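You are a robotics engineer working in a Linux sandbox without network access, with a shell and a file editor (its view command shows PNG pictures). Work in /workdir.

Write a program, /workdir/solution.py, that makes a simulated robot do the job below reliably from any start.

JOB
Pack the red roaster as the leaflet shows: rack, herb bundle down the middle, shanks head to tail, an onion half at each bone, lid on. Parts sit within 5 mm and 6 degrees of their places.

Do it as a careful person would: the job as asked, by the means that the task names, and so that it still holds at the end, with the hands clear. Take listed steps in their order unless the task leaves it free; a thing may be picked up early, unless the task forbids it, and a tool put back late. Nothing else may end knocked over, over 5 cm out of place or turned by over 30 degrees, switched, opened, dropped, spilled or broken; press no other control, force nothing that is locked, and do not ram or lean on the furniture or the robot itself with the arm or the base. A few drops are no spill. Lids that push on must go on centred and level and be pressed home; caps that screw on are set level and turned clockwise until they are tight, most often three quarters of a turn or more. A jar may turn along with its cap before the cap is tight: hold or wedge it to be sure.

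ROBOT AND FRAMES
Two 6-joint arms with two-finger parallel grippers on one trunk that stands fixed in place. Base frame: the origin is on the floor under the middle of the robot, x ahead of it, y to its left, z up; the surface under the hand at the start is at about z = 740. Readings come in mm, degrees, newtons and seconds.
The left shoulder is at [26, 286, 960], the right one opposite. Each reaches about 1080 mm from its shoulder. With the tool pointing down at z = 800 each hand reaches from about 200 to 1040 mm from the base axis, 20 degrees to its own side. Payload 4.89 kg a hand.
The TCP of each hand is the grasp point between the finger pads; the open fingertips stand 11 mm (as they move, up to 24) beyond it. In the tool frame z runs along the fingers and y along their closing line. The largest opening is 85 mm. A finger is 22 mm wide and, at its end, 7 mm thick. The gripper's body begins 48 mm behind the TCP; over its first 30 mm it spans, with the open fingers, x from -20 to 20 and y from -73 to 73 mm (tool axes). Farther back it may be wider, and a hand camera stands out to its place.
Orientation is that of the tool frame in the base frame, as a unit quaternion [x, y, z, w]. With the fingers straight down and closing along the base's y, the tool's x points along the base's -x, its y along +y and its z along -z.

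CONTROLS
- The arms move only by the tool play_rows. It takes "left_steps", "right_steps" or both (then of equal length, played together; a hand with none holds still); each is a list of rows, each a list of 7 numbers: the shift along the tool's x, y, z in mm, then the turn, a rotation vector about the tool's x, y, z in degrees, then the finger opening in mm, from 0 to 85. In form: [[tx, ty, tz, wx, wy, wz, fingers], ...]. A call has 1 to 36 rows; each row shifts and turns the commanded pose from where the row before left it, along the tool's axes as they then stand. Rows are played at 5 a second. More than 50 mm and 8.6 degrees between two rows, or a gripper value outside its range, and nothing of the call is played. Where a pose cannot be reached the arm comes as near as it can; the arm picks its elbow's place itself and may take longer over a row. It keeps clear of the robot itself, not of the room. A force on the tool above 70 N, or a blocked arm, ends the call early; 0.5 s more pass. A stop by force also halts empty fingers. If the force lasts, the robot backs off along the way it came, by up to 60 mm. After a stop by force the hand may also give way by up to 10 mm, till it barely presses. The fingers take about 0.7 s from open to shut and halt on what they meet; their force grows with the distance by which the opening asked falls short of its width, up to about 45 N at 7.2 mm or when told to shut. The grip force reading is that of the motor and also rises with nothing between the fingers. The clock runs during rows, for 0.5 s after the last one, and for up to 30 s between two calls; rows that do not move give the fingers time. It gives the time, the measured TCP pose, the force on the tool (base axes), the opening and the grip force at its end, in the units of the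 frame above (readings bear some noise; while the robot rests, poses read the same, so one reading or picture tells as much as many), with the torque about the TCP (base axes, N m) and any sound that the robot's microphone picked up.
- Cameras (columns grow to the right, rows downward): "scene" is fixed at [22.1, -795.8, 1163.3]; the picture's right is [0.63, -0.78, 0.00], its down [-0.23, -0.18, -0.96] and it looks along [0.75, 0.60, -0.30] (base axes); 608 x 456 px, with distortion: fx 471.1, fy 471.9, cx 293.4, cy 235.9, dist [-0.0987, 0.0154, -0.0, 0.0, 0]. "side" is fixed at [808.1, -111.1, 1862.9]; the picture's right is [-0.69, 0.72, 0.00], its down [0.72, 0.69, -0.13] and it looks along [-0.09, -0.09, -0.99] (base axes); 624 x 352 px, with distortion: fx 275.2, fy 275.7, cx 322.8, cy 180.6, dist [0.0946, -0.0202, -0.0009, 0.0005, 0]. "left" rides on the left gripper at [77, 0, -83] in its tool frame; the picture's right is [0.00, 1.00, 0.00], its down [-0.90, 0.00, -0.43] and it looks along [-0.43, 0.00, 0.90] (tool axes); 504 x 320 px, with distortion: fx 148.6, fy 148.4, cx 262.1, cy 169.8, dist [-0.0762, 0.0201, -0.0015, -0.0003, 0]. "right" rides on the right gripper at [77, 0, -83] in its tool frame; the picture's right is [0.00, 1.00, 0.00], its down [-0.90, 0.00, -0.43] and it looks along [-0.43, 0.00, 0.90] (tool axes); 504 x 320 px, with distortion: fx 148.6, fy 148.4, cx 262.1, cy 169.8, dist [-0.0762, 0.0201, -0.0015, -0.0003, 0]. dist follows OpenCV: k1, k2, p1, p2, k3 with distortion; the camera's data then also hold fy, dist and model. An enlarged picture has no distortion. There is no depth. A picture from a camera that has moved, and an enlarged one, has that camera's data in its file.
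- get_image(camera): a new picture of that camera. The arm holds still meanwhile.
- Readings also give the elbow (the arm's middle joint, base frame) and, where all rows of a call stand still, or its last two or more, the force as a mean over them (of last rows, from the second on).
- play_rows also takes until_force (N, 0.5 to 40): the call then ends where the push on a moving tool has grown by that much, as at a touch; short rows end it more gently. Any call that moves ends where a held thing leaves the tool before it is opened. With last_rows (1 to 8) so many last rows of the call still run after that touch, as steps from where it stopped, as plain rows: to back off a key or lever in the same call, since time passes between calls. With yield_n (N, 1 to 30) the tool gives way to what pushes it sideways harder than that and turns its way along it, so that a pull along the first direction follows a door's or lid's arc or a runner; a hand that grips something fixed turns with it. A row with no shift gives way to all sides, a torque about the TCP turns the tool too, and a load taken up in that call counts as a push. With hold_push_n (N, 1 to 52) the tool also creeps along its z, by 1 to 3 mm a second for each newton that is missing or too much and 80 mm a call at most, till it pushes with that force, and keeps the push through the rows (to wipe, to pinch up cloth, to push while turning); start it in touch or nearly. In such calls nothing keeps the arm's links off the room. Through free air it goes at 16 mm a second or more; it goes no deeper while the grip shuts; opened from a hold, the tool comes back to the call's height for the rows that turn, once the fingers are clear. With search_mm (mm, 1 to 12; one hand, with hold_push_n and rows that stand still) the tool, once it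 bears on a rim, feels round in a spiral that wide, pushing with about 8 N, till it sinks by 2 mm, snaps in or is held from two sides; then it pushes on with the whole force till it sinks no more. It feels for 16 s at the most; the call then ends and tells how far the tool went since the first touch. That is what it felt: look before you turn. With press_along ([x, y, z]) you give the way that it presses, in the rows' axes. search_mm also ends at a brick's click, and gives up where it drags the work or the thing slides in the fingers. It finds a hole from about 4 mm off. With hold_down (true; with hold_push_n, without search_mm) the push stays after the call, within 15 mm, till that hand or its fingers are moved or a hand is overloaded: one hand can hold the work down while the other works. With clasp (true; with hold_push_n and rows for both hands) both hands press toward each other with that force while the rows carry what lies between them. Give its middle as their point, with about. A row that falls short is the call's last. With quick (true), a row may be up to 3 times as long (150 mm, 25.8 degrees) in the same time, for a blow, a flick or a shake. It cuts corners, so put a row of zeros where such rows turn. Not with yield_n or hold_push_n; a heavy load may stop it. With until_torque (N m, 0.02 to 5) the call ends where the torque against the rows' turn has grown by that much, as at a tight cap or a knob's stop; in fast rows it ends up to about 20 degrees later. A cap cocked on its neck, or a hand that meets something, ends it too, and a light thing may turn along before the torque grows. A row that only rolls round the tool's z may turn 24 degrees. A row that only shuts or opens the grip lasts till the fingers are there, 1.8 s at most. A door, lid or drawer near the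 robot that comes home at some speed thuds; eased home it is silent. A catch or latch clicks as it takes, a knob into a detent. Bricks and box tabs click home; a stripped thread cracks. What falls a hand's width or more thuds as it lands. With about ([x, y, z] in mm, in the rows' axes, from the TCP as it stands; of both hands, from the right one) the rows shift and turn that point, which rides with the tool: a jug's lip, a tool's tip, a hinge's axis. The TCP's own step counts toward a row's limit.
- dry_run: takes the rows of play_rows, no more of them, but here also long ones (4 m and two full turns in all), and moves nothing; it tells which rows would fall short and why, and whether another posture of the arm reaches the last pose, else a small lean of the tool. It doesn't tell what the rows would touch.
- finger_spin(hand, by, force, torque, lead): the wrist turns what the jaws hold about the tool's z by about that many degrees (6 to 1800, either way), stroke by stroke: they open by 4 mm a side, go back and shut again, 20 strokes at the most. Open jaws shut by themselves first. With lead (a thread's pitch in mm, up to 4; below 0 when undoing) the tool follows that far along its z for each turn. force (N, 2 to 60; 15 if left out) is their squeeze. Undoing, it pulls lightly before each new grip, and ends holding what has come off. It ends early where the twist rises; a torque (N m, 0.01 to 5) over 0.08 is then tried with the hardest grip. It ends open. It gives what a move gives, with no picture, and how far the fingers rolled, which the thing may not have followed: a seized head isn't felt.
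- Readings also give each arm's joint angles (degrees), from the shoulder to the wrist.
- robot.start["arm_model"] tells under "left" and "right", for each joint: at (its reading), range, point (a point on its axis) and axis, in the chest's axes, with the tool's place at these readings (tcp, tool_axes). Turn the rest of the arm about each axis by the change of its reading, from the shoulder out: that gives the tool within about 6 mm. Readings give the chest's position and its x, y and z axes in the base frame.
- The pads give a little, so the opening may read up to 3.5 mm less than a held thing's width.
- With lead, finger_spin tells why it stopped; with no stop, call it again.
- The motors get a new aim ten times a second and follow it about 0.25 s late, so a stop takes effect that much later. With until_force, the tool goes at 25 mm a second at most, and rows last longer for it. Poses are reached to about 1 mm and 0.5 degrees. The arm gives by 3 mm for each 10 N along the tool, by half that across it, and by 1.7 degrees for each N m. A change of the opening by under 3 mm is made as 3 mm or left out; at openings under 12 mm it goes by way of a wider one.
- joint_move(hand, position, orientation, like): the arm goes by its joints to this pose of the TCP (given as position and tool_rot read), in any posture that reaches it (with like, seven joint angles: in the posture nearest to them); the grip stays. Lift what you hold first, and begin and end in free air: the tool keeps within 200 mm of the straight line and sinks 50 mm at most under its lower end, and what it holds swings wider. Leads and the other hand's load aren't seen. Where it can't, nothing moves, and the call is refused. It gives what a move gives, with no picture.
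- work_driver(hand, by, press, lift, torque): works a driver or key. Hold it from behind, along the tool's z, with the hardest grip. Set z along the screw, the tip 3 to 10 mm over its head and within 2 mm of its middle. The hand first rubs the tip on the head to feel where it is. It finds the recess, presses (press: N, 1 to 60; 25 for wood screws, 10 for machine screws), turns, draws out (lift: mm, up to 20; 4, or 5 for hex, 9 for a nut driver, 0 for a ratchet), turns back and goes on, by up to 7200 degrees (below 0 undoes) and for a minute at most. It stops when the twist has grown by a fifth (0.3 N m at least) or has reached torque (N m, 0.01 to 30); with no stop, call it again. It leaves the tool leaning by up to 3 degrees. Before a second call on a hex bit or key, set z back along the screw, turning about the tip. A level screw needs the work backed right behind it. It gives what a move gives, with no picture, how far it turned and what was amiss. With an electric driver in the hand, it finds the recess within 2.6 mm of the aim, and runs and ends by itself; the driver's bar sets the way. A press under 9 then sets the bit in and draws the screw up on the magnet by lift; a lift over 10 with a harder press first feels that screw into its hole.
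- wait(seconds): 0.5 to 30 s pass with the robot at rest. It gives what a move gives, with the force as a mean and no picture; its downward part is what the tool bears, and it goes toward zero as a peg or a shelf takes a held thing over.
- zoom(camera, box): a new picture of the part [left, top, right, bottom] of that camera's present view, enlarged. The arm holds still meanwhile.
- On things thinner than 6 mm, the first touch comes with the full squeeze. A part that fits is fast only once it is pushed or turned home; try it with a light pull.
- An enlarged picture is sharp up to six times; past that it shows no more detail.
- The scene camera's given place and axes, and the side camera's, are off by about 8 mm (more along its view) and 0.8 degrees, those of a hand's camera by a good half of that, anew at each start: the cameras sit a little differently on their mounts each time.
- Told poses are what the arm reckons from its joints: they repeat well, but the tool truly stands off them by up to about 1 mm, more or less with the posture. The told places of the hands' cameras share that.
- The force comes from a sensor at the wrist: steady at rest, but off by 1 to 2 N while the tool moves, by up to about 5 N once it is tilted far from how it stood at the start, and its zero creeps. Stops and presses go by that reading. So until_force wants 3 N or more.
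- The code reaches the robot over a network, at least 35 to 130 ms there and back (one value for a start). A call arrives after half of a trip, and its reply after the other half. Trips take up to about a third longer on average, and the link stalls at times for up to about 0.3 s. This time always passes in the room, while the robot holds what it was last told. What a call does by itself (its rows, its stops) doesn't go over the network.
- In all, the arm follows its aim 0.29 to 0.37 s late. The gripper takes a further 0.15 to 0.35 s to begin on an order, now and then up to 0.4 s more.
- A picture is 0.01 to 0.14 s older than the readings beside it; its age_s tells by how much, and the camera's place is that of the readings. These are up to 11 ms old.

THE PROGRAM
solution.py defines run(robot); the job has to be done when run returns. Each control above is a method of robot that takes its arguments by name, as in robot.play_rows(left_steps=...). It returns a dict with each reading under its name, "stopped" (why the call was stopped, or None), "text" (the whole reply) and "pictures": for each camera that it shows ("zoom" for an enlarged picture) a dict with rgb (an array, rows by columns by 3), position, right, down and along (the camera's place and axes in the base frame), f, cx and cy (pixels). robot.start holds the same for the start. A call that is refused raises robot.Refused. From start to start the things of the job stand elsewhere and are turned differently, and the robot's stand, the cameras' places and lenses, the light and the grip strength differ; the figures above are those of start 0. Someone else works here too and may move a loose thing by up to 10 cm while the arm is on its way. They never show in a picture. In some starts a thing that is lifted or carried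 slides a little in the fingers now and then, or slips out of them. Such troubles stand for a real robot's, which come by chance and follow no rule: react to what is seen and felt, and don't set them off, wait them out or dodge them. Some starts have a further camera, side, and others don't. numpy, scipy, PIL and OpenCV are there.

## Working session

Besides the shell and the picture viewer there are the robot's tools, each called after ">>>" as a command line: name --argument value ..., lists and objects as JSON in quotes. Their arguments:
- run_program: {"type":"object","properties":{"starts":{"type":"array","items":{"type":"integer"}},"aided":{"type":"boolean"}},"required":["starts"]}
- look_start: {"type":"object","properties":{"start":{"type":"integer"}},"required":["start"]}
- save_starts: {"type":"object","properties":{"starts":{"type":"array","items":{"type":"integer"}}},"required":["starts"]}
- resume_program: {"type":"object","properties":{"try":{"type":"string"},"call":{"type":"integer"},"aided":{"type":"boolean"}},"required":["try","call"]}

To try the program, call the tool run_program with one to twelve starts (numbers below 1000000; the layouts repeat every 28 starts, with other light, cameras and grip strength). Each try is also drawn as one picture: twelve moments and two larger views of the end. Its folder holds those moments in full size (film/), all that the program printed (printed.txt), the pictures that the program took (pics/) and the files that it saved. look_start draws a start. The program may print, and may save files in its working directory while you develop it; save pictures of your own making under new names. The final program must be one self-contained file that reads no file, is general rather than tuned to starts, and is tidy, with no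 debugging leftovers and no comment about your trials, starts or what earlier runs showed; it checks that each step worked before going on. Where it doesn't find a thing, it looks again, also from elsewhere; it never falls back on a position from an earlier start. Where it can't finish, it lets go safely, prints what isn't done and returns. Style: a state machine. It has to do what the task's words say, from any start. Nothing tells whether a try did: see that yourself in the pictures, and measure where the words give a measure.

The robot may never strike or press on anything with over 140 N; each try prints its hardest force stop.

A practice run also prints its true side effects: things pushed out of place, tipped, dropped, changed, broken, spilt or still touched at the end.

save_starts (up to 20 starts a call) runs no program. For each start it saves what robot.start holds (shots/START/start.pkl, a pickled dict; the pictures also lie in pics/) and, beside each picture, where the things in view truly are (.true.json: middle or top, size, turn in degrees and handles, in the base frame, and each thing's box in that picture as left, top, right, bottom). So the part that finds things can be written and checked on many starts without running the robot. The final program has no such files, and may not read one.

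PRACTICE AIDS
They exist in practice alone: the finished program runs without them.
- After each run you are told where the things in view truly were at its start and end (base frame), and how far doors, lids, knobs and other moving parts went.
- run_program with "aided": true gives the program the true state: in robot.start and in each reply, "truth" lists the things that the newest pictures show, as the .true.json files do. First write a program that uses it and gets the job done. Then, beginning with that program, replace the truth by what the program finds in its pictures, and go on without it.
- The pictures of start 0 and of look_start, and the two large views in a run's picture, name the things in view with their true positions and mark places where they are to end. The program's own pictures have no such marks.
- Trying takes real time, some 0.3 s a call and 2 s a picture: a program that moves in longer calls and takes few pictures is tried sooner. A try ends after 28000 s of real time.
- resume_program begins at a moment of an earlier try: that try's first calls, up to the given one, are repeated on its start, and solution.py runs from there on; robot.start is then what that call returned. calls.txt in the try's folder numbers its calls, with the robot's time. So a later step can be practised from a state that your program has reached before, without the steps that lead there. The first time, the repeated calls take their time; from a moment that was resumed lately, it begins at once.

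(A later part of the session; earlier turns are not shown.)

```bash
cd /workdir && cat src/c_shapes.py; cat dev/log.py; cat dev/sum.py
```

```text
# ---------------------------------------------------------------------------------------------
# Colours

def redness(image):
    red, blue = hues(image)
    return ramp(red, 0.45, 0.75) * ramp(blue, 0.25, 0.1)


def purpleness(image):
    red, blue = hues(image)
    return ramp(red + blue, 0.25, 0.55) * ramp(blue, 0.0, 0.12)


def disc(radius):
    return cv2.getStructuringElement(cv2.MORPH_ELLIPSE, (2 * int(radius) + 1,) * 2)


def dip(chart, width):
    """How far a map lies under its surroundings, in patches up to this many pixels wide."""
    return cv2.morphologyEx(cv2.GaussianBlur(chart, (0, 0), 0.5 + width / 40), cv2.MORPH_CLOSE,
                            disc(width / 2), borderType=cv2.BORDER_REPLICATE) - chart


def brownness(image, pace):
    """Patches of brown or green on a paler and greyer ground."""
    blue = hues(cv2.GaussianBlur(image, (0, 0), 2 / pace))[1]
    contrast = dip(np.log(image.min(2) + 6.0), 90 / pace) + 1.5 * dip(blue, 90 / pace)
    return ramp(contrast, 0.6, 1.0) * ramp(blue, -0.05, -0.2) * (1 - redness(image))


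# ---------------------------------------------------------------------------------------------
# Shapes: how each kind of thing looks, what room it takes and how it can be held

BOARD = 12.0                # top of the prep board over the table
RACK_FOOT = 4.0             # floor of the roaster over the table
DECK = RACK_FOOT + PLATE    # top of the rack's plate, in the roaster
LID_SEAT = 80.0             # foot of the lid, on the roaster

Jaws = namedtuple("Jaws", "tool width")         # tool: its pose in the part's frame
Grip = namedtuple("Grip", "entry hold cost")    # the jaws as they meet the part, and as they hold it


def pinch(point, width, depth, lean=0.0, pitch=0.0, yaw=0.0, cost=0.0, skew=0.0):
    """The grip whose fingertips pass a point by this depth.

    With a skew the fingers meet the part at an angle, and swing it square as they close.
    """
    axes = turn_x(lean) @ turn_y(pitch) @ turn_z(yaw) @ DOWN @ shift(0, 0, depth - fingertip(width))
    return Grip(Jaws(shift(*point) @ turn_z(skew) @ axes, width + 0.5 * abs(skew)),
                Jaws(shift(*point) @ axes, width), cost)


def curve_normals(pixels):
    """The outward normals of a closed curve in a picture."""
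    along = unit(np.roll(pixels, -1, 0) - np.roll(pixels, 1, 0))
    normals = np.c_[along[:, 1], -along[:, 0]]
    return normals * np.sign(((pixels - pixels.mean(0)) * normals).sum())


def beyond(*overshoots):
    """The signed distance from a solid, given how far points lie past each of its faces."""
    overshoots = np.array(overshoots)
    return np.linalg.norm(np.maximum(overshoots, 0), axis=0) + np.minimum(overshoots.max(0), 0)


def box_distance(points, middle, half):
    return beyond(*(np.abs(points - middle) - half).T)


def oval_distance(points, half_x, half_y, power=3.1):
    x, y = np.abs(points[:, 0]) / half_x + 1e-6, np.abs(points[:, 1]) / half_y + 1e-6
    size = (x ** power + y ** power) ** (1 / power)
    return (size - 1) / np.hypot((x / size) ** (power - 1) / half_x, (y / size) ** (power - 1) / half_y)


class Shape:
    rest = 0.0              # height of the frame over what the part rests on
    sight = 0.0             # height, in the frame, of the plane in which the part is looked for
    band = (4, 12)          # the strip round its plan that should look different from it
    period = 180            # the turn about z after which it is the same again
    supports = (0.0,)       # heights over the table that it may rest on
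    level_tilt = 2.5        # how much a level part may seem to lean
    leeway = LOOSE
    least_share = 0.5       # of its outline, that has to fit the pictures
    firm = True             # whether it may be gripped with full force
    touch = 10.0            # N that show it has been set down

    @staticmethod
    def pallor(colour):
        """What rises across the outline, from the part to its ground."""
        return colour[..., 1:].min(-1)

    def turns(self):
        return [turn_z(yaw) for yaw in range(0, 360, self.period)]

    def hide(self, view, pose):
        """The view with this part marked as out of sight."""
        return view

    def fit(self, views, guess, leeway, spans=(10, 7, 4, 3, 2.5)):
        return fit_outline(self, views, guess, leeway, spans)

    def measure(self, views, guess):
        return self.fit(views, guess, self.leeway)

    def candidates(self, view, middle, half):
        """Level poses near a point, at its height, that suit the picture; the best come first."""
        pace, extent = 2.0, np.abs(self.plan).max() + self.band[1]
        frame = shift(middle[0], middle[1], middle[2] + self.sight)
        image, in_sight, points = rectify(view, frame, (half + extent,) * 2, pace)
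        inside, around = (np.where(in_sight, chart, blind).astype(np.float32)
                          for chart, blind in zip(self.maps(image, pace), (0.2, 0.4)))
        size = int(extent / pace) + 1
        yaws = np.arange(0, self.period, 4 if extent > 100 else 10)
        scores = []
        for yaw in yaws:
            stamp = np.zeros((2 * size + 1,) * 2, np.uint8)
            corners = (self.plan @ turn_z(yaw)[:2, :2].T / pace + size) * 8
            cv2.fillPoly(stamp, [np.round(corners).astype(np.int32)], 1, shift=3)
            away = cv2.distanceTransform(1 - stamp, cv2.DIST_L2, 3) * pace
            band = (away > self.band[0]) & (away <= self.band[1])
            scores.append(cv2.filter2D(inside, -1, stamp / stamp.sum())
                          - cv2.filter2D(around, -1, band / band.sum()))
        best, turn = np.max(scores, 0), np.argmax(scores, 0)
        best[(np.abs(points - frame[:3, 3])[..., :2] > half).any(-1)] = -1
        found = []
        while best.max() > 0.3 and len(found) < 4:
            peak = np.unravel_index(np.argmax(best), best.shape)
            found.append(level(*points[peak][:2], middle[2], yaws[turn[peak]]))
            local = apply(inverse(found[-1]), points)[..., :2]
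            best[(np.abs(local) < np.abs(self.plan).max(0) + 8).all(-1)] = -1
        return found

    def seems_level(self, pose):
        return tilt_of(pose) < self.level_tilt

    def flattened(self, views, pose, share, supports):
        """The exact pose, if the pictures show the part level on one of these supports; else None."""
        support = min(supports, key=lambda height: abs(TABLE + height + self.rest - pose[2, 3]))
        guess = level(pose[0, 3], pose[1, 3], TABLE + support + self.rest, yaw_of(pose))
        off = abs(guess[2, 3] - pose[2, 3])
        if off > 9 or tilt_of(pose) > max(14 * (not self.firm), self.level_tilt):
            return None
        flat, flat_share = self.fit(views, guess, FLAT, (7, 4, 3, 2.5))
        return flat if off < 4.5 and self.seems_level(pose) or flat_share > share - 0.05 else None

    def righted(self, pose):
        """The pose, at the origin and without yaw, in which to lay the part on the table."""
        return shift(0, 0, self.rest)


class Roaster(Shape):
    """Known by the inner edge of its red rim. The frame lies in its foot, x along its length."""

    name, size, slack, sight, band = "roaster", 145.0, 1.0, 87.3, (0, 7)
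    leeway = FLAT
    points = oval(120.4, 85.6, 3.09, 160) + [0, 0, sight]
    plan = points[:, :2]

    def outline(self, view, pose):
        return self.points, -curve_normals(view.project(apply(pose, self.points)))

    def maps(self, image, pace):
        line = np.maximum(redness(image), ramp(dip(-hues(image)[0], 12 / pace), 0.06, 0.16))
        return 1 - redness(image), 1 - cv2.dilate(line, disc(3 / pace))

    def measure(self, views, guess):
        return self.fit(views, placed(guess, (guess[0, 3], guess[1, 3], TABLE)), FLAT)

    def distance(self, points):
        flare = 0.1 * np.clip(points[:, 2], 0, 88)
        wall = np.abs(oval_distance(points, 111.6 + flare, 76.8 + flare) - 2.3) - 2.3
        return np.minimum(beyond(wall, points[:, 2] - 88),
                          box_distance(np.abs(points), (133, 0, 76), (12, 36, 7)))


class Lid(Shape):
    """Known by the bead round its edge. The frame lies in its foot, x along its length."""

    name, size, slack, sight, band = "lid", 130.0, 1.5, 9.3, (3, 14)
    supports, touch = (0.0, LID_SEAT), 12.0
    points = oval(121.4, 86.4, 3.15, 160) + [0, 0, sight]
    plan = oval(126.3, 91.3, 3.15, 60)[:, :2]

    @staticmethod
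    def pallor(colour):
        return 150 * (colour[..., 1] + 4) / (colour[..., 0] + 4)

    def outline(self, view, pose):
        pixels = view.project(apply(pose, self.points))
        normals = curve_normals(pixels)
        return self.points - 4.9 * sight_planes(view, pixels, normals)[0] @ pose[:3, :3], normals

    def maps(self, image, pace):
        return (redness(image),) * 2

    def distance(self, points):
        return np.minimum(beyond(oval_distance(points, 126.3, 91.3), points[:, 2] - 34),
                          box_distance(points, (0, 0, 40), (19, 19, 20)))

    def grips(self, pose):
        return [pinch((0, 0, 52), 37.5, 18, yaw=yaw, cost=0.3 * (yaw != 0)) for yaw in (0, 90)]


class Rack(Shape):
    """Known by its holes. The frame lies in the top of its plate, x along its length."""

    name, size, rest, supports, touch = "rack", 115.0, PLATE, (0.0, RACK_FOOT), 9.0
    points = oval(109.5, 74.5, 3.1, 60)

    def candidates(self, view, middle, half):
        found = find_holes(view, shift(*middle), (half + self.size,) * 2)
        return [found[0]] if found else []

    def fit(self, views, guess, leeway, spans=None):
        sightings = []
        for view in views:
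            spots = hole_spots(view, guess, (self.size, 80))
            if len(spots):
                points = hole_points(HOLES)
                miss, index = cKDTree(spots).query(apply(guess, points))
                sightings.append((view, points[miss < 7], view.project(spots[index[miss < 7]])))
        if sum(len(points) for _, points, _ in sightings) < 8:
            return guess, 0.0
        pose, good = fit_holes(sightings, guess, leeway)
        in_sight = sum(view.sees(view.project(apply(pose, hole_points(HOLES)))).sum() for view in views)
        return pose, good.sum() / max(in_sight, 15)

    def distance(self, points):
        return box_distance(np.abs(points), (79, 0, 26), (13, 2, 27))

    def grips(self, pose):
        """By the edges of a handle, which keeps the rack from sagging; else by its faces."""
        return ([pinch((-79, 0, 32), 26.0, 0, yaw=yaw) for yaw in (-90, 90)]
                + [pinch((-79, 0, 16), 4.0, 0, yaw=yaw, cost=4) for yaw in (0, 180)])


class Food(Shape):
    """A solid of rings round an axis, with the frame in its middle.

    A ring is its place on the axis, its radius, and the radius's waves: cos, sin and cos 2.
    """

    supports, level_tilt, firm, touch = (0.0, BOARD), 5.0, False, 3.5
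    bite = 6.5              # how far under its width the fingers are sent
    squeeze = 12.0          # N that hold it well and do it no harm
    axis, rings = np.eye(4), ()

    def __init__(self):
        rings = np.array([ring + (0,) * (5 - len(ring)) for ring in self.rings], float)
        run = np.r_[0, np.cumsum(np.hypot(*np.diff(rings[:, :2], axis=0).T))]
        self.profile = np.stack([np.interp(np.linspace(0, run[-1], int(run[-1] / 2)), run, column)
                                 for column in rings.T], 1)
        self.angles = np.arange(0.0, 360.0, 5.0)
        cos, sin = np.cos(np.radians(self.angles)), np.sin(np.radians(self.angles))
        radii = self.profile[:, 1:] @ [np.ones_like(cos), cos, sin, cos * cos - sin * sin]
        along = self.profile[:, :1] + np.zeros_like(radii)
        self.skin = apply(self.axis, np.stack([along, radii * cos, radii * sin], -1))
        self.skin[..., 2] = np.maximum(self.skin[..., 2], -self.rest)
        self.points = self.skin.reshape(-1, 3)
        self.plan = cv2.convexHull(self.points[:, :2].astype(np.float32))[:, 0]
        self.size = float(np.linalg.norm(self.points, axis=1).max())

    def ring(self, along):
        """The radius at places on the axis, and the two offsets of the ring's middle."""
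        return [np.interp(along, self.profile[:, 0], column) for column in self.profile.T[1:4]]

    def silhouette(self, view, pose):
        pixels = view.project(apply(pose, self.skin))
        mask = np.zeros(view.free.shape, np.uint8)
        for ring in range(0, len(pixels) - 1, 2):
            fill_hull(mask, pixels[ring:ring + 3].reshape(-1, 2), 1)
        return mask, pixels.reshape(-1, 2)

    def hide(self, view, pose):
        view = copy.copy(view)
        view.free = view.free * (1 - self.silhouette(view, pose)[0])
        return view

    def outline(self, view, pose):
        mask, pixels = self.silhouette(view, pose)
        contours = cv2.findContours(mask, cv2.RETR_EXTERNAL, cv2.CHAIN_APPROX_NONE)[0]
        if not contours or len(max(contours, key=len)) < 30:
            return np.zeros((0, 3)), np.zeros((0, 2))
        curve = gaussian_filter1d(max(contours, key=len)[:, 0] * 1.0, 3, axis=0, mode="wrap")
        normals = curve_normals(curve)
        keep = np.nonzero(((curve > 3) & (curve < view.size - 4)).all(1))[0][::1 + len(curve) // 200]
        nearest = cKDTree(pixels).query(curve[keep] + 12 * normals[keep])[1]
        return self.points[nearest], normals[keep]

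    def distance(self, points):
        along, y, z = apply(self.axis.T, points).T
        radius, middle_y, middle_z = self.ring(along)
        return beyond(np.hypot(y - middle_y, z - middle_z) - radius - 1.0,
                      np.abs(along) - self.profile[-1, 0])


class Shank(Food):
    """x runs to the bone; upright, the herb crust lies between +y and +z."""

    name, slack, period, rest, least_share, squeeze = "shank", 2.0, 360, 26.0, 0.42, 19.0
    leeway = (40, 40, 40, 0.02, 20, 40)
    rings = (
        (-62.5, 4.2, 0.2, -2.0), (-59, 12.3, 1.0, -2.8), (-55, 17.0, 1.1, -3.4, -0.5),
        (-50, 20.3, 1.2, -3.0, -0.9), (-44, 23.4, 1.2, -2.8, -1.1), (-37, 24.8, 0.8, -2.9, -1.6),
        (-30, 25.4, 0.6, -3.5, -1.3), (-22, 26.1, 1.2, -3.7, -0.3), (-14, 24.7, 1.2, -2.7, -0.3),
        (-6, 22.7, 1.8, -1.6, -0.8), (2, 20.0, 1.4, -1.9, -1.2), (10, 17.7, 0.9, -2.3, -1.0),
        (18, 15.4, -0.2, -2.9), (26, 13.0, 1.0, -3.3), (34, 10.9, 2.8, -3.5), (41, 9.5, 1.5, -2.7),
        (46, 7.7, 1.6, -2.5), (50, 5.3, 1.2, -3.6), (54, 5.2, 1.1, -4.0), (58, 6.6, 1.1, -4.2),
        (62.5, 6.7, 1.2, -4.0),
    )

    def maps(self, image, pace):
        return (brownness(image, pace),) * 2

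    def crust_turn(self, views, pose):
        """The turn about x that lays the model's crust on the one seen."""
        skin = self.skin[(self.profile[:, 0] > -50) & (self.profile[:, 0] < 28)]
        points, outward = apply(pose, skin), unit(skin * [0, 1, 1]) @ pose[:3, :3].T
        votes = np.zeros(len(self.angles))
        for view in views:
            pixels = view.project(points)
            facing = ramp((outward * unit(view.eye - points)).sum(-1), 0.2, 0.6) * view.sees(pixels)
            red, blue = np.subtract(hues(sample(view.colour, pixels)), view.cast()[:, None, None])
            votes += (facing * ramp(blue, 0.0, -0.25) * np.clip((0.14 - red) / 0.1, -1, 1)).sum(0)
        turns = np.arange(-180.0, 180.0)
        crust = ramp(np.abs(wrap(self.angles - 45 - turns[:, None])), 58, 42)
        return turn_x(turns[np.argmax(crust @ votes)])

    def measure(self, views, guess):
        pose, share = self.fit(views, guess, self.leeway)
        return self.fit(views, pose @ self.crust_turn(views, pose), self.leeway, (6, 4, 2.5))

    def seems_level(self, pose):
        return abs(pitch_of(pose)) < 3.5

    def righted(self, pose):
        """A shank on its side is rolled back in steps that the wrist can lean through."""
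        roll = roll_of(pose)
        rolled = turn_x(0.0 if abs(roll) < 58 else roll - np.sign(roll) * min(56, abs(roll) / 2 + 12))
        return shift(0, 0, -apply(rolled, self.points)[:, 2].min()) @ rolled

    def grips(self, pose):
        """By the thick end, or by the taper where the fingers need room: that is less sure."""
        thick = itertools.product((-24, -14), (0, -12, 12, -25, 25), (4, 8))
        taper = itertools.product((4, 7, 10, 13, 16), (0, -5, 5, -10, 10, -16, 16), (4,))
        found = []
        for (along, pitch, depth), lean, yaw in itertools.product(
                (*thick, *taper), np.linspace(-25, 25, 9), (0, 180)):
            lean = lean - roll_of(pose)
            middle = np.r_[along, self.ring(along)[1:]]
            axes = turn_x(lean) @ turn_y(pitch)
            local = (self.points - middle) @ axes[:3, :3]
            across = local[(np.abs(local[:, 0]) < 11) & (local[:, 2] > -depth), 1]
            middle += axes[:3, 1] * (across.max() + across.min()) / 2
            width = np.ptp(across) + np.interp(along, (0, 13), (1.0, 3.0))
            cost = 0.1 * max(0, along + 10) + 0.1 * (8 - depth)
            found.append(pinch(middle, width, depth, lean, pitch, yaw, cost))
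        return found


class Onion(Food):
    """z runs from the flat base up to the cut face."""

    name, slack, period, rest, axis = "onion half", 1.2, 5, 14.0, turn_y(-90)
    leeway, least_share = (40, 40, 40, 15, 15, 0.02), 0.45
    rings = ((-14, 20.7), (-9, 22.0), (-4, 22.2), (0, 21.4), (4, 20.3), (9, 18.2), (14, 14.5))
    face = oval(14.4, 14.4, 2, 48) + [0, 0, 14]

    def outline(self, view, pose):
        """The outline of the skin, and the edge of the cut face where skin shows beyond it."""
        points, normals = super().outline(view, pose)
        eye = unit(apply(inverse(pose), view.eye))
        skin = points[:, 2] < 12
        shows = (unit(self.face + [0, 0, 4]) @ eye > 0.25) & (eye[2] > 0.4)
        inward = -curve_normals(view.project(apply(pose, self.face)))
        return np.r_[points[skin], self.face[shows]], np.r_[normals[skin], inward[shows]]

    def maps(self, image, pace):
        purple = purpleness(image)
        pink = ramp(np.add(*hues(image)), 0.06, 0.16) * cv2.dilate(purple, disc(25 / pace))
        return pink * (1 - redness(image)), purple

    def grips(self, pose):
        """The higher the fingertips, the more room they leave and the less sure is their hold."""
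        heights = (5, 45.5, 0.0), (10, 45.0, 0.3), (12, 44.3, 1.2), (15, 42.5, 4.5)
        return [pinch((along, 0, -6), width, 8 - height, lean, pitch, yaw, cost + 0.05 * along)
                for (height, width, cost), (pitch, along), lean, yaw in itertools.product(
                    heights, ((0, 0), (-5, 0), (-10, 4), (-24, 0)), (0, -4, 4), (0, 180))]


class Herb(Food):
    """x runs along the bundle."""

    name, slack, rest, band, bite, squeeze = "herb bundle", 1.5, 9.0, (4, 18), 5.0, 8.0
    leeway = (40, 40, 40, 0.02, 20, 40)
    rings = ((-45, 4.0), (-41, 6.8), (-36, 8.8), (36, 8.8), (41, 6.8), (45, 4.0))

    def maps(self, image, pace):
        brown = brownness(image, pace)
        green = brown * ramp(np.add(*hues(image)), -0.2, -0.4)
        return brown * cv2.dilate(green, disc(4 / pace)), brown

    def grips(self, pose):
        square = [pinch((along, 0, 0), 19.5, depth, lean, pitch,
                        cost=0.06 * abs(along) + 0.5 * (5 - depth) + (lean / 14) ** 2)
                  for along, lean, pitch, depth in itertools.product(
                      (0, -12, 12, -24, 24), range(-21, 22, 7), range(-40, 41, 10), (5, 2.5, 0))]
        far = [pinch((-22, 0, 0), 19.5, depth, 0, pitch, cost=4 + 0.04 * abs(skew), skew=skew)
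               for (pitch, depth), skew in itertools.product(
                   ((-30, 1), (-40, 0), (-50, -1)), (-15, 15, -30, 30, -45, 45))]
        return square + far


ROASTER, LID, RACK, SHANK, ONION, HERB = Roaster(), Lid(), Rack(), Shank(), Onion(), Herb()


def crossing(views, points):
    """Where two cameras' lines of sight through these points meet, and by how much they miss."""
    first, second = (unit(point - view.eye) for view, point in zip(views, points))
    far = np.linalg.lstsq(np.c_[first, -second], views[1].eye - views[0].eye, rcond=None)[0]
    ends = views[0].eye + far[0] * first, views[1].eye + far[1] * second
    return (ends[0] + ends[1]) / 2, np.linalg.norm(ends[0] - ends[1])


def locate(shape, views, middle, half):
    """Every pose near a point in which two pictures show this shape: (pose, share), best first."""
    found, lift = [], np.array([0, 0, shape.sight])
    for support in shape.supports if np.ptp(shape.supports) > 20 else [np.mean(shape.supports)]:
        place = middle[0], middle[1], TABLE + support + shape.rest
        for first, second in itertools.product(*(shape.candidates(view, place, half) for view in views)):
            point, miss = crossing(views, (first[:3, 3] + lift, second[:3, 3] + lift))
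            if miss < 10 and -20 < point[2] - shape.sight - place[2] < 90:
                found.append(shape.measure(views, placed(first, point - lift)))
    return sorted((fit for fit in found if fit[1] > shape.least_share
                   and fit[0][2, 3] > TABLE + shape.rest - 8), key=lambda fit: -fit[1])


# ---- development logging
import pickle, time as _time, os as _os
from PIL import Image as _Image
np.set_printoptions(linewidth=200,suppress=True,precision=1)
_LOG=open('log.txt','w')
def log(*a): print(*a,file=_LOG,flush=True)
_print=print
def print(*a,**k):
    if 'file' not in k: _print(*a,file=_LOG,flush=True)
    _print(*a,**k)
_K={'red roaster':ROASTER,'red roaster lid':LID,'seared lamb shank':SHANK,'red onion half':ONION,'herb bundle':HERB,'roasting rack':RACK}
_S=dict(truth=[],n=0,clock=0,pics=[],calls=0,state='')
def _tpose(t):
    c=list(t['centre']);n=t['name']
    if 'roaster' in n: c[2]=t['foot_top_z'][0]
    if 'rack' in n: c[2]=t['foot_top_z'][0]+PLATE
    return level(*c,t['yaw']+(0 if 'shank' in n else 90))
def _d(p): return '(%.1f,%.1f,%.1f y%.1f p%.1f r%.1f)'%(*p[:3,3],yaw_of(p),pitch_of(p),roll_of(p))
def _vs(shape,p):
    T=[t for t in _S['truth'] if _K.get(t['name']) is shape]
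    if not T: return ''
    t=min(T,key=lambda t:gap(_tpose(t),p));q=_tpose(t)
    return ' ERR(%.1f,%.1f,%.1f y%.1f t%d)'%(*(p-q)[:3,3],wrap(yaw_of(p)-yaw_of(q),shape.period) if shape is not ONION else 0,t['tilt'])
class _Robot:
    def __init__(s,r): s.r=r;s.start=r.start;s.Refused=r.Refused
    def zoom(s,**k):
        r=s.r.zoom(**k);_S['truth']=r.get('truth',_S['truth']);_S['last']=r['pictures']['zoom'];_S['calls']+=1;return r
    def play_rows(s,**k):
        r=s.r.play_rows(**k);_S['truth']=r.get('truth',_S['truth']);_S['clock']=r['clock'];_S['calls']+=1
        a='left' if 'left_steps' in k else 'right';rows=np.array(k[a+'_steps'])
        if 'until_force' in k or r['stopped'] or not rows[:,:6].any():
            log('    #%d'%_S['calls'],a[0],len(rows),'rows ask %.1f'%rows[-1,6],'->',r[a+'_position'],'F',r[a+'_ft_force'],'w',r[a+'_width'],'f',r[a+'_finger_force'],(r['stopped'] or '')[:90])
        if r['stopped'] and 'left the tool' in r['stopped'] and _S.get('lift'): log('    SLIP after %.1fs moved'%(r['clock']-_S['lift'][0]),np.subtract(r[a+'_position'],_S['lift'][1]),_S['state'])
        snd=[l for l in r['text'].split('\n') if 'sound' in l or 'heard' in l]
        if snd: log('    SOUND',snd)
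        return r
    def __getattr__(s,n): return getattr(s.r,n)
_pic=Arm.picture
def _picture(s,points):
    v=_pic(s,points);v.index=len(_S['pics'])
    _S['pics'].append(dict(label=_S['state'],arm=s.name,camera=s.camera,opening=s.opening,picture=_S['last'],truth=_S['truth'],mount=s.mount,things=[(t.shape.name,t.pose,t.is_level) for t in _S['job'].things]))
    return v
Arm.picture=_picture
def _wrap_state(name):
    f=getattr(Job,name)
    def g(s,*a):
        _S['state']=name;log('%s t=%.0f call %d pic %d'%(name.upper(),_S['clock'],_S['calls'],len(_S['pics'])),s.thing.shape.name if s.thing else '',s.arm.name)
        if name=='carry': _S['lift']=(_S['clock'],s.arm.pose[:3,3])
        r=f(s,*a)
        if name=='calibrate':
            for arm in s.calibrated: log('   mount',arm.name,np.round(untwist(arm.mount),2).tolist())
        if name=='take_stock':
            for t in s.things: log('   stock',t.shape.name,_d(t.pose))
        if name=='inspect':
            log('   roaster',_d(s.roaster.pose),_vs(ROASTER,s.roaster.pose),'filled',list(s.filled))
            T=[t for t in _S['truth'] if t['name']=='red roaster']
            for t in s.contents():
                o='   in: %s %s'%(t.shape.name,_d(inverse(s.roaster.pose)@t.pose))
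                U=[u for u in _S['truth'] if _K.get(u['name']) is t.shape]
                if T and U: u=min(U,key=lambda u:gap(_tpose(u),t.pose));o+=' TRUE %s t%d'%(_d(inverse(_tpose(T[0]))@_tpose(u)),u['tilt'])
                log(o)
        if name=='make_plan' and s.plan:
            p=s.plan;h=p.grip.hold.tool@DOWN;oth=s.others(s.thing)
            log('   plan hold',_d(h),'w%.1f'%p.grip.hold.width,'goal',_d(p.goal),'margins',p.pick_margin,p.put_margin,'room %.1f/%.1f'%tuple(hand_room(q@p.grip.hold.tool,p.grip.hold.width+4,0,oth)[0] for q in(p.start,p.goal)))
        if name in('set_down',): log('   let go at',_d(s.thing.pose),_vs(s.thing.shape,s.thing.pose))
        return r
    g.__name__=name;setattr(Job,name,g)
for _n in 'find_rack calibrate take_stock search inspect choose measure make_plan grasp carry set_down put_back recover finish'.split(): _wrap_state(_n)
_refit=Job.refit
def _refit2(s,thing,views):
    ok=_refit(s,thing,views);log('   refit',thing.shape.name,ok,'level' if thing.is_level else 'NOTLEVEL',_d(thing.pose),_vs(thing.shape,thing.pose),'share',_S.get('shares'));return ok
Job.refit=_refit2
_fl=Shape.flattened
def _fl2(s,views,pose,share,supports):
    _S['quiet']=True;r=_fl(s,views,pose,share,supports)
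    _S['shares']='%.2f free %s'%(share,_d(pose))+('' if r is None else ' flat %.2f'%s.fit(views,r,FLAT,(2.5,))[1]);_S['quiet']=False;return r
Shape.flattened=_fl2
def _wrap_fit(c):
    f=c.fit
    def g(s,views,guess,*a,**k):
        r=f(s,views,guess,*a,**k)
        if len(views)==1 and _S['state'] in('grasp','carry'): log('   fit1',s.name,'pic',views[0].index,'share %.2f'%r[1],'delta',untwist(inverse(guess)@r[0]),_vs(s,r[0]),'guess',_vs(s,guess))
        return r
    c.fit=g
_wrap_fit(Shape);_wrap_fit(Rack)
_cal=calibrate
def calibrate(sightings):
    r=_cal(sightings);log('   calib',len(sightings),'miss %.2f'%r[2],_d(r[1]),_vs(RACK,r[1]));return r
_scan=Job.scan
def _scan2(s,point,half,*a):
    n=len(s.things);t0=_time.time();_scan(s,point,half,*a);log('   scan',np.round(point),half,s.arm.name,'%.0fs'%(_time.time()-t0),[t.shape.name+_vs(t.shape,t.pose) for t in s.things[n:]])
Job.scan=_scan2
_fd=Job.feel_down
def _fd2(s,tool):
    h=_fd(s,tool);log('   rests %.1f over; off'%h,untwist(inverse(tool)@s.arm.pose),_vs(s.thing.shape,s.arm.pose@s.in_hand));return h
Job.feel_down=_fd2
def run(robot):
    j=_S['job']=Job(_Robot(robot));t0=_time.time()
    try: j.run()
    finally:
        log('END t=%.0f real %.0f setbacks %d transfers %d pics %d'%(_S['clock'],_time.time()-t0,j.setbacks,j.transfers,len(_S['pics'])))
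        pickle.dump(_S['pics'],open('data.pkl','wb'))
import sys,re
# one line per transfer
for d in sys.argv[1:]:
    print('==',d);o=''
    err=lambda l:(re.findall(r'ERR\(([^)]*)\)',l) or [''])[0]
    st=''
    for l in open(d+'/log.txt'):
        l=l.rstrip();w=l.split()
        if not w: continue
        if w[0].isupper() and w[0]!='SOUND' and not l.startswith(' '): st=w[0]
        if l.startswith('MEASURE'):
            if o: print(o)
            o='c%s p%s %s'%(w[3],w[5],w[6])
        elif l.startswith('GRASP'): o+=' '+w[-1][0].upper()
        elif w[0]=='refit' and st=='MEASURE': o+=' m[%s%s %s]'%('' if 'True' in l else 'LOST ','~' if 'NOTL' in l else '',err(l))
        elif w[0]=='refit' and ('NOTL' in l or 'False' in l): o+=' !%s%s[%s]'%(w[1],'~' if 'True' in l else 'LOST',err(l))
        elif w[0]=='plan': o+=' x%s room %s'%(w[2].split(',')[0][1:],w[-1])
        elif w[0][0]=='#' and st=='GRASP': fo=re.search(r' f ([\d.]+)',l).group(1)
        elif l.startswith('CARRY'): o+=' f'+fo
        elif w[0]=='fit1' and w[1]!='roaster': o+=' %s%s'%(st[0].lower(),l.split('share ')[1][:4])
        elif w[0]=='rests': o+=' h'+w[1]
        elif w[0]=='in:': last=l;ins.append(l)
        elif w[0]=='roaster': ins=[];filled=l.count("'")//2;o+=' =%d'%filled
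        elif l.startswith('END'):
            print(o);o='';print(l)
        elif w[0] in('SOUND','SLIP') or not l.startswith(' ') and not w[0].isupper(): o+=' <'+re.sub(r'stopped in row \d+ \(\w+ hand\): |; the commanded.*|Setback: ','',l.strip())[:90]+'>'
        elif w[0]=='scan' and o: o+=' scan(%s)'%l.split('[',2)[2][:90]
    if o: print(o)
```

>>> run_program --starts '[76,64,10,30]' --aided true

```text
start 76: the program ran to its end; ended at 734 s after 401 calls; force stops 0; side effects: none; picture: runs/022_start76/film.png
truly, at the start (base frame, mm): red roaster middle [897.0, -180.0, 784.0], turned -85.0 degrees; roasting rack middle [885.0, 25.0, 771.0], turned -90.0 degrees; seared lamb shank middle [811.0, 278.0, 778.0], turned 94.0 degrees; red onion half middle [924.0, 247.0, 766.0], turned 87.0 degrees; seared lamb shank middle [819.0, 153.0, 778.0], turned 2.0 degrees; red onion half middle [941.0, 157.0, 766.0], turned -88.0 degrees; herb bundle middle [1075.0, 249.0, 761.0], turned 142.0 degrees; red roaster lid middle [870.0, -409.0, 770.0], turned -87.0 degrees; white prep board middle [910.0, 195.0, 746.0], turned -88.0 degrees
truly, at the end (base frame, mm): red roaster middle [897.0, -180.0, 784.0], turned -85.0 degrees; roasting rack middle [898.0, -181.0, 775.0], turned -86.0 degrees; seared lamb shank middle [888.0, -157.0, 774.0], turned -164.0 degrees; red onion half middle [924.0, 247.0, 766.0], turned 87.0 degrees; seared lamb shank middle [860.0, -129.0, 779.0], turned 21.0 degrees; red onion half middle [941.0, 157.0, 766.0], turned -88.0 degrees; herb bundle middle [917.0, -221.0, 762.0], turned 84.0 degrees; red roaster lid middle [870.0, -409.0, 770.0], turned -87.0 degrees
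Setback: the held thing left the tool
Setback: the herb bundle is not to be seen in the roaster
Setback: the shank is not to be seen in the roaster
Setback: no way to take the shank
Setback: no way to take the shank
Setback: no way to take the shank
Setback: no way to take the shank
Setback: no way to take the shank
Setback: no way to take the shank
Setback: no way to take the shank
Setback: no way to take the shank
Setback: no way to take the shank
Setback: no way to take the shank
Setback: no way to take the shank
Setback: no way to take the shank
Setback: no way to take the shank
Setback: no way to take the shank
Setback: no way to take the shank
Setback: no way to take the shank
Setback: no way to take the shank
Setback: no way to take the shank
Setback: no way to take the shank
Setback: no way to take the shank
Setback: no way to take the shank
Setback: no way to take the shank
Setback: no way to take the shank
Setback: no way to take the shank
Setback: no way to take the shank
Setback: no way to take the shank
Setback: no way to take the shank
Setback: no way to take the shank
Setback: no way to take the shank
Setback: no way to take the shank
Setback: no way to take the shank
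Setback: no way to take the shank
Setback: no way to take the shank
Setback: no way to take the shank
Setback: no way to take the shank
Setback: no way to take the shank
Setback: no way to take the shank
Setback: no way to take the shank
Setback: no way to take the shank
Setback: no way to take the shank
Setback: no way to take the shank
Setback: no way to take the shank
Setback: no way to take the shank
Setback: no way to take the shank
Setback: no way to take the shank
Setback: no way to take the shank
Setback: no way to take the shank
Setback: no way to take the shank
Not in place: herb bundle, left shank, right shank, far onion half, near onion half, lid

start 64: the program ran to its end; ended at 3603 s after 1661 calls; force stops 0; side effects: none; picture: runs/022_start64/film.png
truly, at the start (base frame, mm): red roaster middle [753.0, -274.0, 784.0], turned -92.0 degrees; roasting rack middle [805.0, -65.0, 771.0], turned -92.0 degrees; seared lamb shank middle [653.0, 221.0, 762.0], turned -7.0 degrees; red onion half middle [802.0, 170.0, 766.0], turned -165.0 degrees; seared lamb shank middle [693.0, 64.0, 778.0], turned 0.0 degrees; red onion half middle [815.0, 64.0, 766.0], turned -90.0 degrees; herb bundle middle [941.0, 150.0, 761.0], turned -135.0 degrees; red roaster lid middle [761.0, -482.0, 770.0], turned -90.0 degrees; white prep board middle [785.0, 103.0, 746.0], turned -90.0 degrees
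truly, at the end (base frame, mm): red roaster middle [753.0, -274.0, 784.0], turned -92.0 degrees; roasting rack middle [764.0, -222.0, 853.0], turned -92.0 degrees; seared lamb shank middle [653.0, 221.0, 762.0], turned -7.0 degrees; red onion half middle [802.0, 170.0, 766.0], turned -165.0 degrees; seared lamb shank middle [693.0, 64.0, 778.0], turned 0.0 degrees; red onion half middle [815.0, 64.0, 766.0], turned -90.0 degrees; herb bundle middle [941.0, 150.0, 761.0], turned -135.0 degrees; red roaster lid middle [761.0, -482.0, 770.0], turned -90.0 degrees
Setback: the held thing left the tool
Cannot go on: too many attempts
Not in place: rack, herb bundle, left shank, right shank, far onion half, near onion half, lid

start 10: the program ran to its end; ended at 918 s after 430 calls; force stops 0; side effects: none; picture: runs/022_start10/film.png
truly, at the start (base frame, mm): red roaster middle [779.0, -176.0, 784.0], turned -90.0 degrees; roasting rack middle [805.0, 15.0, 771.0], turned -93.0 degrees; seared lamb shank middle [717.0, 237.0, 778.0], turned 166.0 degrees; red onion half middle [845.0, 254.0, 766.0], turned -70.0 degrees; seared lamb shank middle [762.0, 152.0, 778.0], turned -1.0 degrees; red onion half middle [908.0, 157.0, 766.0], turned 146.0 degrees; herb bundle middle [924.0, 267.0, 761.0], turned 38.0 degrees; red roaster lid middle [800.0, -388.0, 770.0], turned -85.0 degrees
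truly, at the end (base frame, mm): red roaster middle [779.0, -176.0, 784.0], turned -90.0 degrees; roasting rack middle [779.0, -174.0, 775.0], turned -89.0 degrees; seared lamb shank middle [709.0, 252.0, 772.0], turned -168.0 degrees; red onion half middle [846.0, 252.0, 766.0], turned -70.0 degrees; seared lamb shank middle [749.0, -134.0, 779.0], turned 2.0 degrees; red onion half middle [910.0, 156.0, 766.0], turned 146.0 degrees; herb bundle middle [772.0, -153.0, 762.0], turned 109.0 degrees; red roaster lid middle [800.0, -388.0, 770.0], turned -85.0 degrees
Setback: the held thing left the tool
Setback: the held thing left the tool
Setback: the held thing left the tool
Setback: no way to take the herb bundle
Setback: no way to take the herb bundle
Setback: no way to take the herb bundle
Setback: no way to take the herb bundle
Setback: no way to take the herb bundle
Setback: no way to take the herb bundle
Setback: no way to take the herb bundle
Setback: no way to take the herb bundle
Setback: no way to take the herb bundle
Setback: no way to take the herb bundle
Setback: no way to take the herb bundle
Setback: no way to take the herb bundle
Setback: no way to take the herb bundle
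Setback: no way to take the herb bundle
Setback: no way to take the herb bundle
Setback: no way to take the herb bundle
Setback: no way to take the herb bundle
Setback: no way to take the herb bundle
Setback: no way to take the herb bundle
Setback: no way to take the herb bundle
Setback: no way to take the herb bundle
Setback: no way to take the herb bundle
Setback: no way to take the herb bundle
Setback: no way to take the herb bundle
Setback: no way to take the herb bundle
Setback: no way to take the herb bundle
Setback: no way to take the herb bundle
Setback: no way to take the herb bundle
Setback: no way to take the herb bundle
Setback: no way to take the herb bundle
Setback: no way to take the herb bundle
Setback: no way to take the herb bundle
Setback: no way to take the herb bundle
Setback: no way to take the herb bundle
Setback: no way to take the herb bundle
Setback: no way to take the herb bundle
Setback: no way to take the herb bundle
Setback: no way to take the herb bundle
Setback: no way to take the herb bundle
Setback: no way to take the herb bundle
Setback: no way to take the herb bundle
Setback: no way to take the herb bundle
Setback: no way to take the herb bundle
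Setback: no way to take the herb bundle
Setback: no way to take the herb bundle
Setback: no way to take the herb bundle
Setback: no way to take the herb bundle
Setback: no way to take the herb bundle
Not in place: herb bundle, right shank, far onion half, near onion half, lid

start 30: the program ran to its end; ended at 3530 s after 1673 calls; force stops 0; side effects: none; picture: runs/022_start30/film.png
truly, at the start (base frame, mm): red roaster middle [718.0, -278.0, 784.0], turned -90.0 degrees; roasting rack middle [669.0, -90.0, 771.0], turned -89.0 degrees; seared lamb shank middle [685.0, 231.0, 762.0], turned 155.0 degrees; red onion half middle [775.0, 140.0, 766.0], turned -88.0 degrees; seared lamb shank middle [656.0, 57.0, 778.0], turned 2.0 degrees; red onion half middle [759.0, 44.0, 766.0], turned -91.0 degrees; herb bundle middle [914.0, 136.0, 761.0], turned -112.0 degrees; red roaster lid middle [754.0, -501.0, 770.0], turned -91.0 degrees; white prep board middle [746.0, 100.0, 746.0], turned -88.0 degrees
truly, at the end (base frame, mm): red roaster middle [718.0, -278.0, 784.0], turned -90.0 degrees; roasting rack middle [702.0, -226.0, 853.0], turned -90.0 degrees; seared lamb shank middle [685.0, 231.0, 762.0], turned 155.0 degrees; red onion half middle [775.0, 140.0, 766.0], turned -88.0 degrees; seared lamb shank middle [656.0, 57.0, 778.0], turned 2.0 degrees; red onion half middle [759.0, 44.0, 766.0], turned -91.0 degrees; herb bundle middle [914.0, 136.0, 761.0], turned -112.0 degrees; red roaster lid middle [754.0, -501.0, 770.0], turned -91.0 degrees
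Setback: the held thing left the tool
Cannot go on: too many attempts
Not in place: rack, herb bundle, left shank, right shank, far onion half, near onion half, lid
```

```bash
cd /workdir && python3 dev/sum.py runs/022_start76 runs/022_start10 | cut -c1-350 | grep -v "^$" | awk 'NR<60' | cut -c1-330; python3 dev/sum.py runs/022_start64 runs/022_start30 | cut -c1-330 | awk '/==/{n=0} n++<6'
```

```text
== runs/022_start76
 =0
c37 p17 rack m[ 0.2,0.9,0.0 y-0.2 t0] x-79.0 room 12.0/3.2 R g0.97 f20.5 c0.70 h-0.5 =1
c59 p23 herb m[ 0.8,-0.8,-0.0 y-0.3 t0] x-33.7 room 12.0/12.0 L g0.93 f11.2 c0.69 h1.4
c79 p27 herb m[ 0.2,0.6,-0.0 y0.0 t0] x-0.0 room 12.0/12.0 R g0.96 f9.9 c0.89 h-0.1 =2
c104 p34 shank m[ 0.0,0.5,0.0 y-0.1 t0] x5.4 room 12.0/0.8 R g0.87 f20.2 c0.86 h-0.6 =3
c130 p41 shank m[ 2.2,-0.7,-0.0 y0.2 t0] x-24.0 room 12.0/12.0 L g0.94 f19.4 c0.96 h-2.8
c152 p45 shank m[ 0.8,2.0,0.0 y0.0 t0] x8.6 room 12.0/1.4 R g0.86 f19.4 <SLIP forced at [-23.2  54.3 116.2]> <the held thing left the tool> scan(]) scan(]) !herbLOST[-20.3,41.7,0.2 y11.0 t0] <the herb bundle is not to be seen in the roaster> scan('herb bundle ERR(0.7,0.5,-1.2 y0.0 t0)']) scan(]) scan(]) !shankLOST[5.2,-12.3,0.2 
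c208 p68 shank <no way to take the shank> scan('shank ERR(-2.3,3.1,6.8 y-4.5 t81)']) !shank~[0.2,0.5,-1.1 y0.7 t81] =1
c216 p72 shank <no way to take the shank> !shank~[-0.8,-0.1,0.9 y0.7 t81] =1
c220 p74 shank <no way to take the shank> !shank~[0.1,0.4,-0.7 y0.8 t81] =1
c224 p76 shank <no way to take the shank> !shank~[0.2,-0.1,-1.0 y0.8 t81] =1
c228 p78 shank <no way to take the shank> !shank~[0.2,0.3,-0.4 y0.7 t81] =1
c232 p80 shank <no way to take the shank> !shank~[0.0,0.2,-0.6 y0.7 t81] =1
c236 p82 shank <no way to take the shank> !shank~[-0.4,0.2,1.2 y1.2 t81] =1
c240 p84 shank <no way to take the shank> !shank~[0.0,0.3,-0.3 y0.9 t81] =1
c244 p86 shank <no way to take the shank> !shank~[-0.3,-0.1,1.4 y1.2 t81] =1
c248 p88 shank <no way to take the shank> !shank~[0.0,0.2,-0.7 y0.8 t81] =1
c252 p90 shank <no way to take the shank> !shank~[-0.1,0.2,0.1 y0.8 t81] =1
c256 p92 shank <no way to take the shank> !shank~[0.1,0.4,-1.3 y0.7 t81] =1
c260 p94 shank <no way to take the shank> !shank~[-0.3,0.2,0.2 y0.6 t81] =1
c264 p96 shank <no way to take the shank> !shank~[0.0,0.1,-0.8 y0.7 t81] =1
c268 p98 shank <no way to take the shank> !shank~[0.1,0.1,0.1 y1.0 t81] =1
c272 p100 shank <no way to take the shank> !shank~[0.1,0.3,-0.4 y0.7 t81] =1
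c276 p102 shank <no way to take the shank> !shank~[-0.1,0.2,-0.0 y0.9 t81] =1
c280 p104 shank <no way to take the shank> !shank~[0.4,0.3,-1.8 y0.8 t81] =1
c284 p106 shank <no way to take the shank> !shank~[-0.3,0.3,-0.3 y0.7 t81] =1
c288 p108 shank <no way to take the shank> !shank~[-0.6,0.1,0.8 y0.9 t81] =1
c292 p110 shank <no way to take the shank> !shank~[-0.0,0.5,-0.7 y0.6 t81] =1
c296 p112 shank <no way to take the shank> !shank~[0.2,-0.1,-0.7 y0.6 t81] =1
c300 p114 shank <no way to take the shank> !shank~[-0.2,0.4,-0.2 y0.9 t81] =1
c304 p116 shank <no way to take the shank> !shank~[0.4,0.4,-1.7 y0.5 t81] =1
c308 p118 shank <no way to take the shank> !shank~[-0.1,0.2,0.1 y0.9 t81] =1
c312 p120 shank <no way to take the shank> !shank~[-0.2,0.1,0.3 y0.8 t81] =1
c316 p122 shank <no way to take the shank> !shank~[-0.1,0.4,-0.2 y0.7 t81] =1
c320 p124 shank <no way to take the shank> !shank~[0.0,0.1,0.1 y0.8 t81] =1
c324 p126 shank <no way to take the shank> !shank~[0.1,0.6,-0.5 y0.8 t81] =1
c328 p128 shank <no way to take the shank> !shank~[-0.2,0.4,-0.5 y0.5 t81] =1
c332 p130 shank <no way to take the shank> !shank~[0.2,0.4,-1.4 y0.4 t81] =1
c336 p132 shank <no way to take the shank> !shank~[0.4,0.5,-1.7 y0.6 t81] =1
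c340 p134 shank <no way to take the shank> !shank~[0.2,0.7,-1.5 y0.5 t81] =1
c344 p136 shank <no way to take the shank> !shank~[0.2,0.6,-0.8 y0.8 t81] =1
c348 p138 shank <no way to take the shank> !shank~[0.4,0.7,-1.8 y0.7 t81] =1
c352 p140 shank <no way to take the shank> !shank~[-0.3,0.1,0.5 y1.0 t81] =1
c356 p142 shank <no way to take the shank> !shank~[0.1,0.3,-0.7 y0.8 t81] =1
c360 p144 shank <no way to take the shank> !shank~[0.2,0.4,-1.1 y0.7 t81] =1
c364 p146 shank <no way to take the shank> !shank~[0.3,0.3,-1.0 y0.7 t81] =1
c368 p148 shank <no way to take the shank> !shank~[-0.1,0.5,0.1 y0.7 t81] =1
c372 p150 shank <no way to take the shank> !shank~[0.5,0.3,-1.8 y0.6 t81] =1
c376 p152 shank <no way to take the shank> !shank~[0.5,0.3,-2.0 y0.5 t81] =1
c380 p154 shank <no way to take the shank> !shank~[0.2,0.2,-1.5 y0.6 t81] =1
c384 p156 shank <no way to take the shank> !shank~[0.1,0.3,-1.1 y0.7 t81] =1
c388 p158 shank <no way to take the shank> !shank~[0.5,0.8,-1.8 y0.7 t81] =1
c392 p160 shank <no way to take the shank> !shank~[0.3,-0.1,-0.5 y0.7 t81] =1
c396 p162 shank <no way to take the shank> !shank~[-0.2,0.3,-0.3 y0.8 t81] =1
c400 p164 shank <no way to take the shank> <Not in place: herb bundle, left shank, right shank, far onion half, near onion half, lid>
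END t=734 real 1112 setbacks 51 transfers 54 pics 164
== runs/022_start10
 =0
== runs/022_start64
 =0
c37 p17 rack m[ -0.7,-0.4,0.0 y0.1 t0] x-79.0 room 12.0/3.2 R g0.97 f44.7 <SLIP forced at [ 12.7  52.1 101.1]> <the held thing left the tool> scan('rack ERR(-1.1,0.2,0.1 y0.5 t0)']) !rack~[-0.8,0.8,-0.2 y0.5 t0] =0
c58 p24 rack x-79.0 room 12.0/12.0 R g0.95 f45.3 c0.88 h-0.5 !rack~[-1.0,0.8,0.1 y0.2 t0] =0
c76 p28 rack x-79.0 room 12.0/12.0 R g0.93 f44.8 c0.89 h-0.0 !rack~[-0.2,0.2,0.2 y-0.3 t0] =0
c94 p32 rack x-79.0 room 12.0/12.0 R g0.95 f44.9 c0.91 h-0.8 !rack~[-0.5,0.7,-0.1 y0.2 t0] =0
== runs/022_start30
 =0
c41 p19 rack m[ 0.0,-0.2,0.0 y-0.4 t0] x-79.0 room 12.0/3.2 R g0.95 f32.9 <SLIP forced at [-14.1  53.9 100.5]> <the held thing left the tool> scan(]) scan(]) scan('rack ERR(-0.4,-0.9,0.9 y0.0 t0)']) !rack~[-0.4,-0.4,0.7 y0.0 t0] =0
c70 p30 rack x-79.0 room 12.0/12.0 R g0.95 f32.9 c0.89 h-0.0 !rack~[-0.4,-0.8,0.7 y-0.5 t0] =0
c88 p34 rack x-79.0 room 12.0/12.0 R g0.95 f33.3 c0.89 h0.4 !rack~[-0.2,-0.3,0.8 y0.1 t0] =0
c106 p38 rack x-79.0 room 12.0/12.0 R g0.95 f32.9 c0.89 h0.3 !rack~[-0.8,-0.3,0.7 y0.0 t0] =0
```

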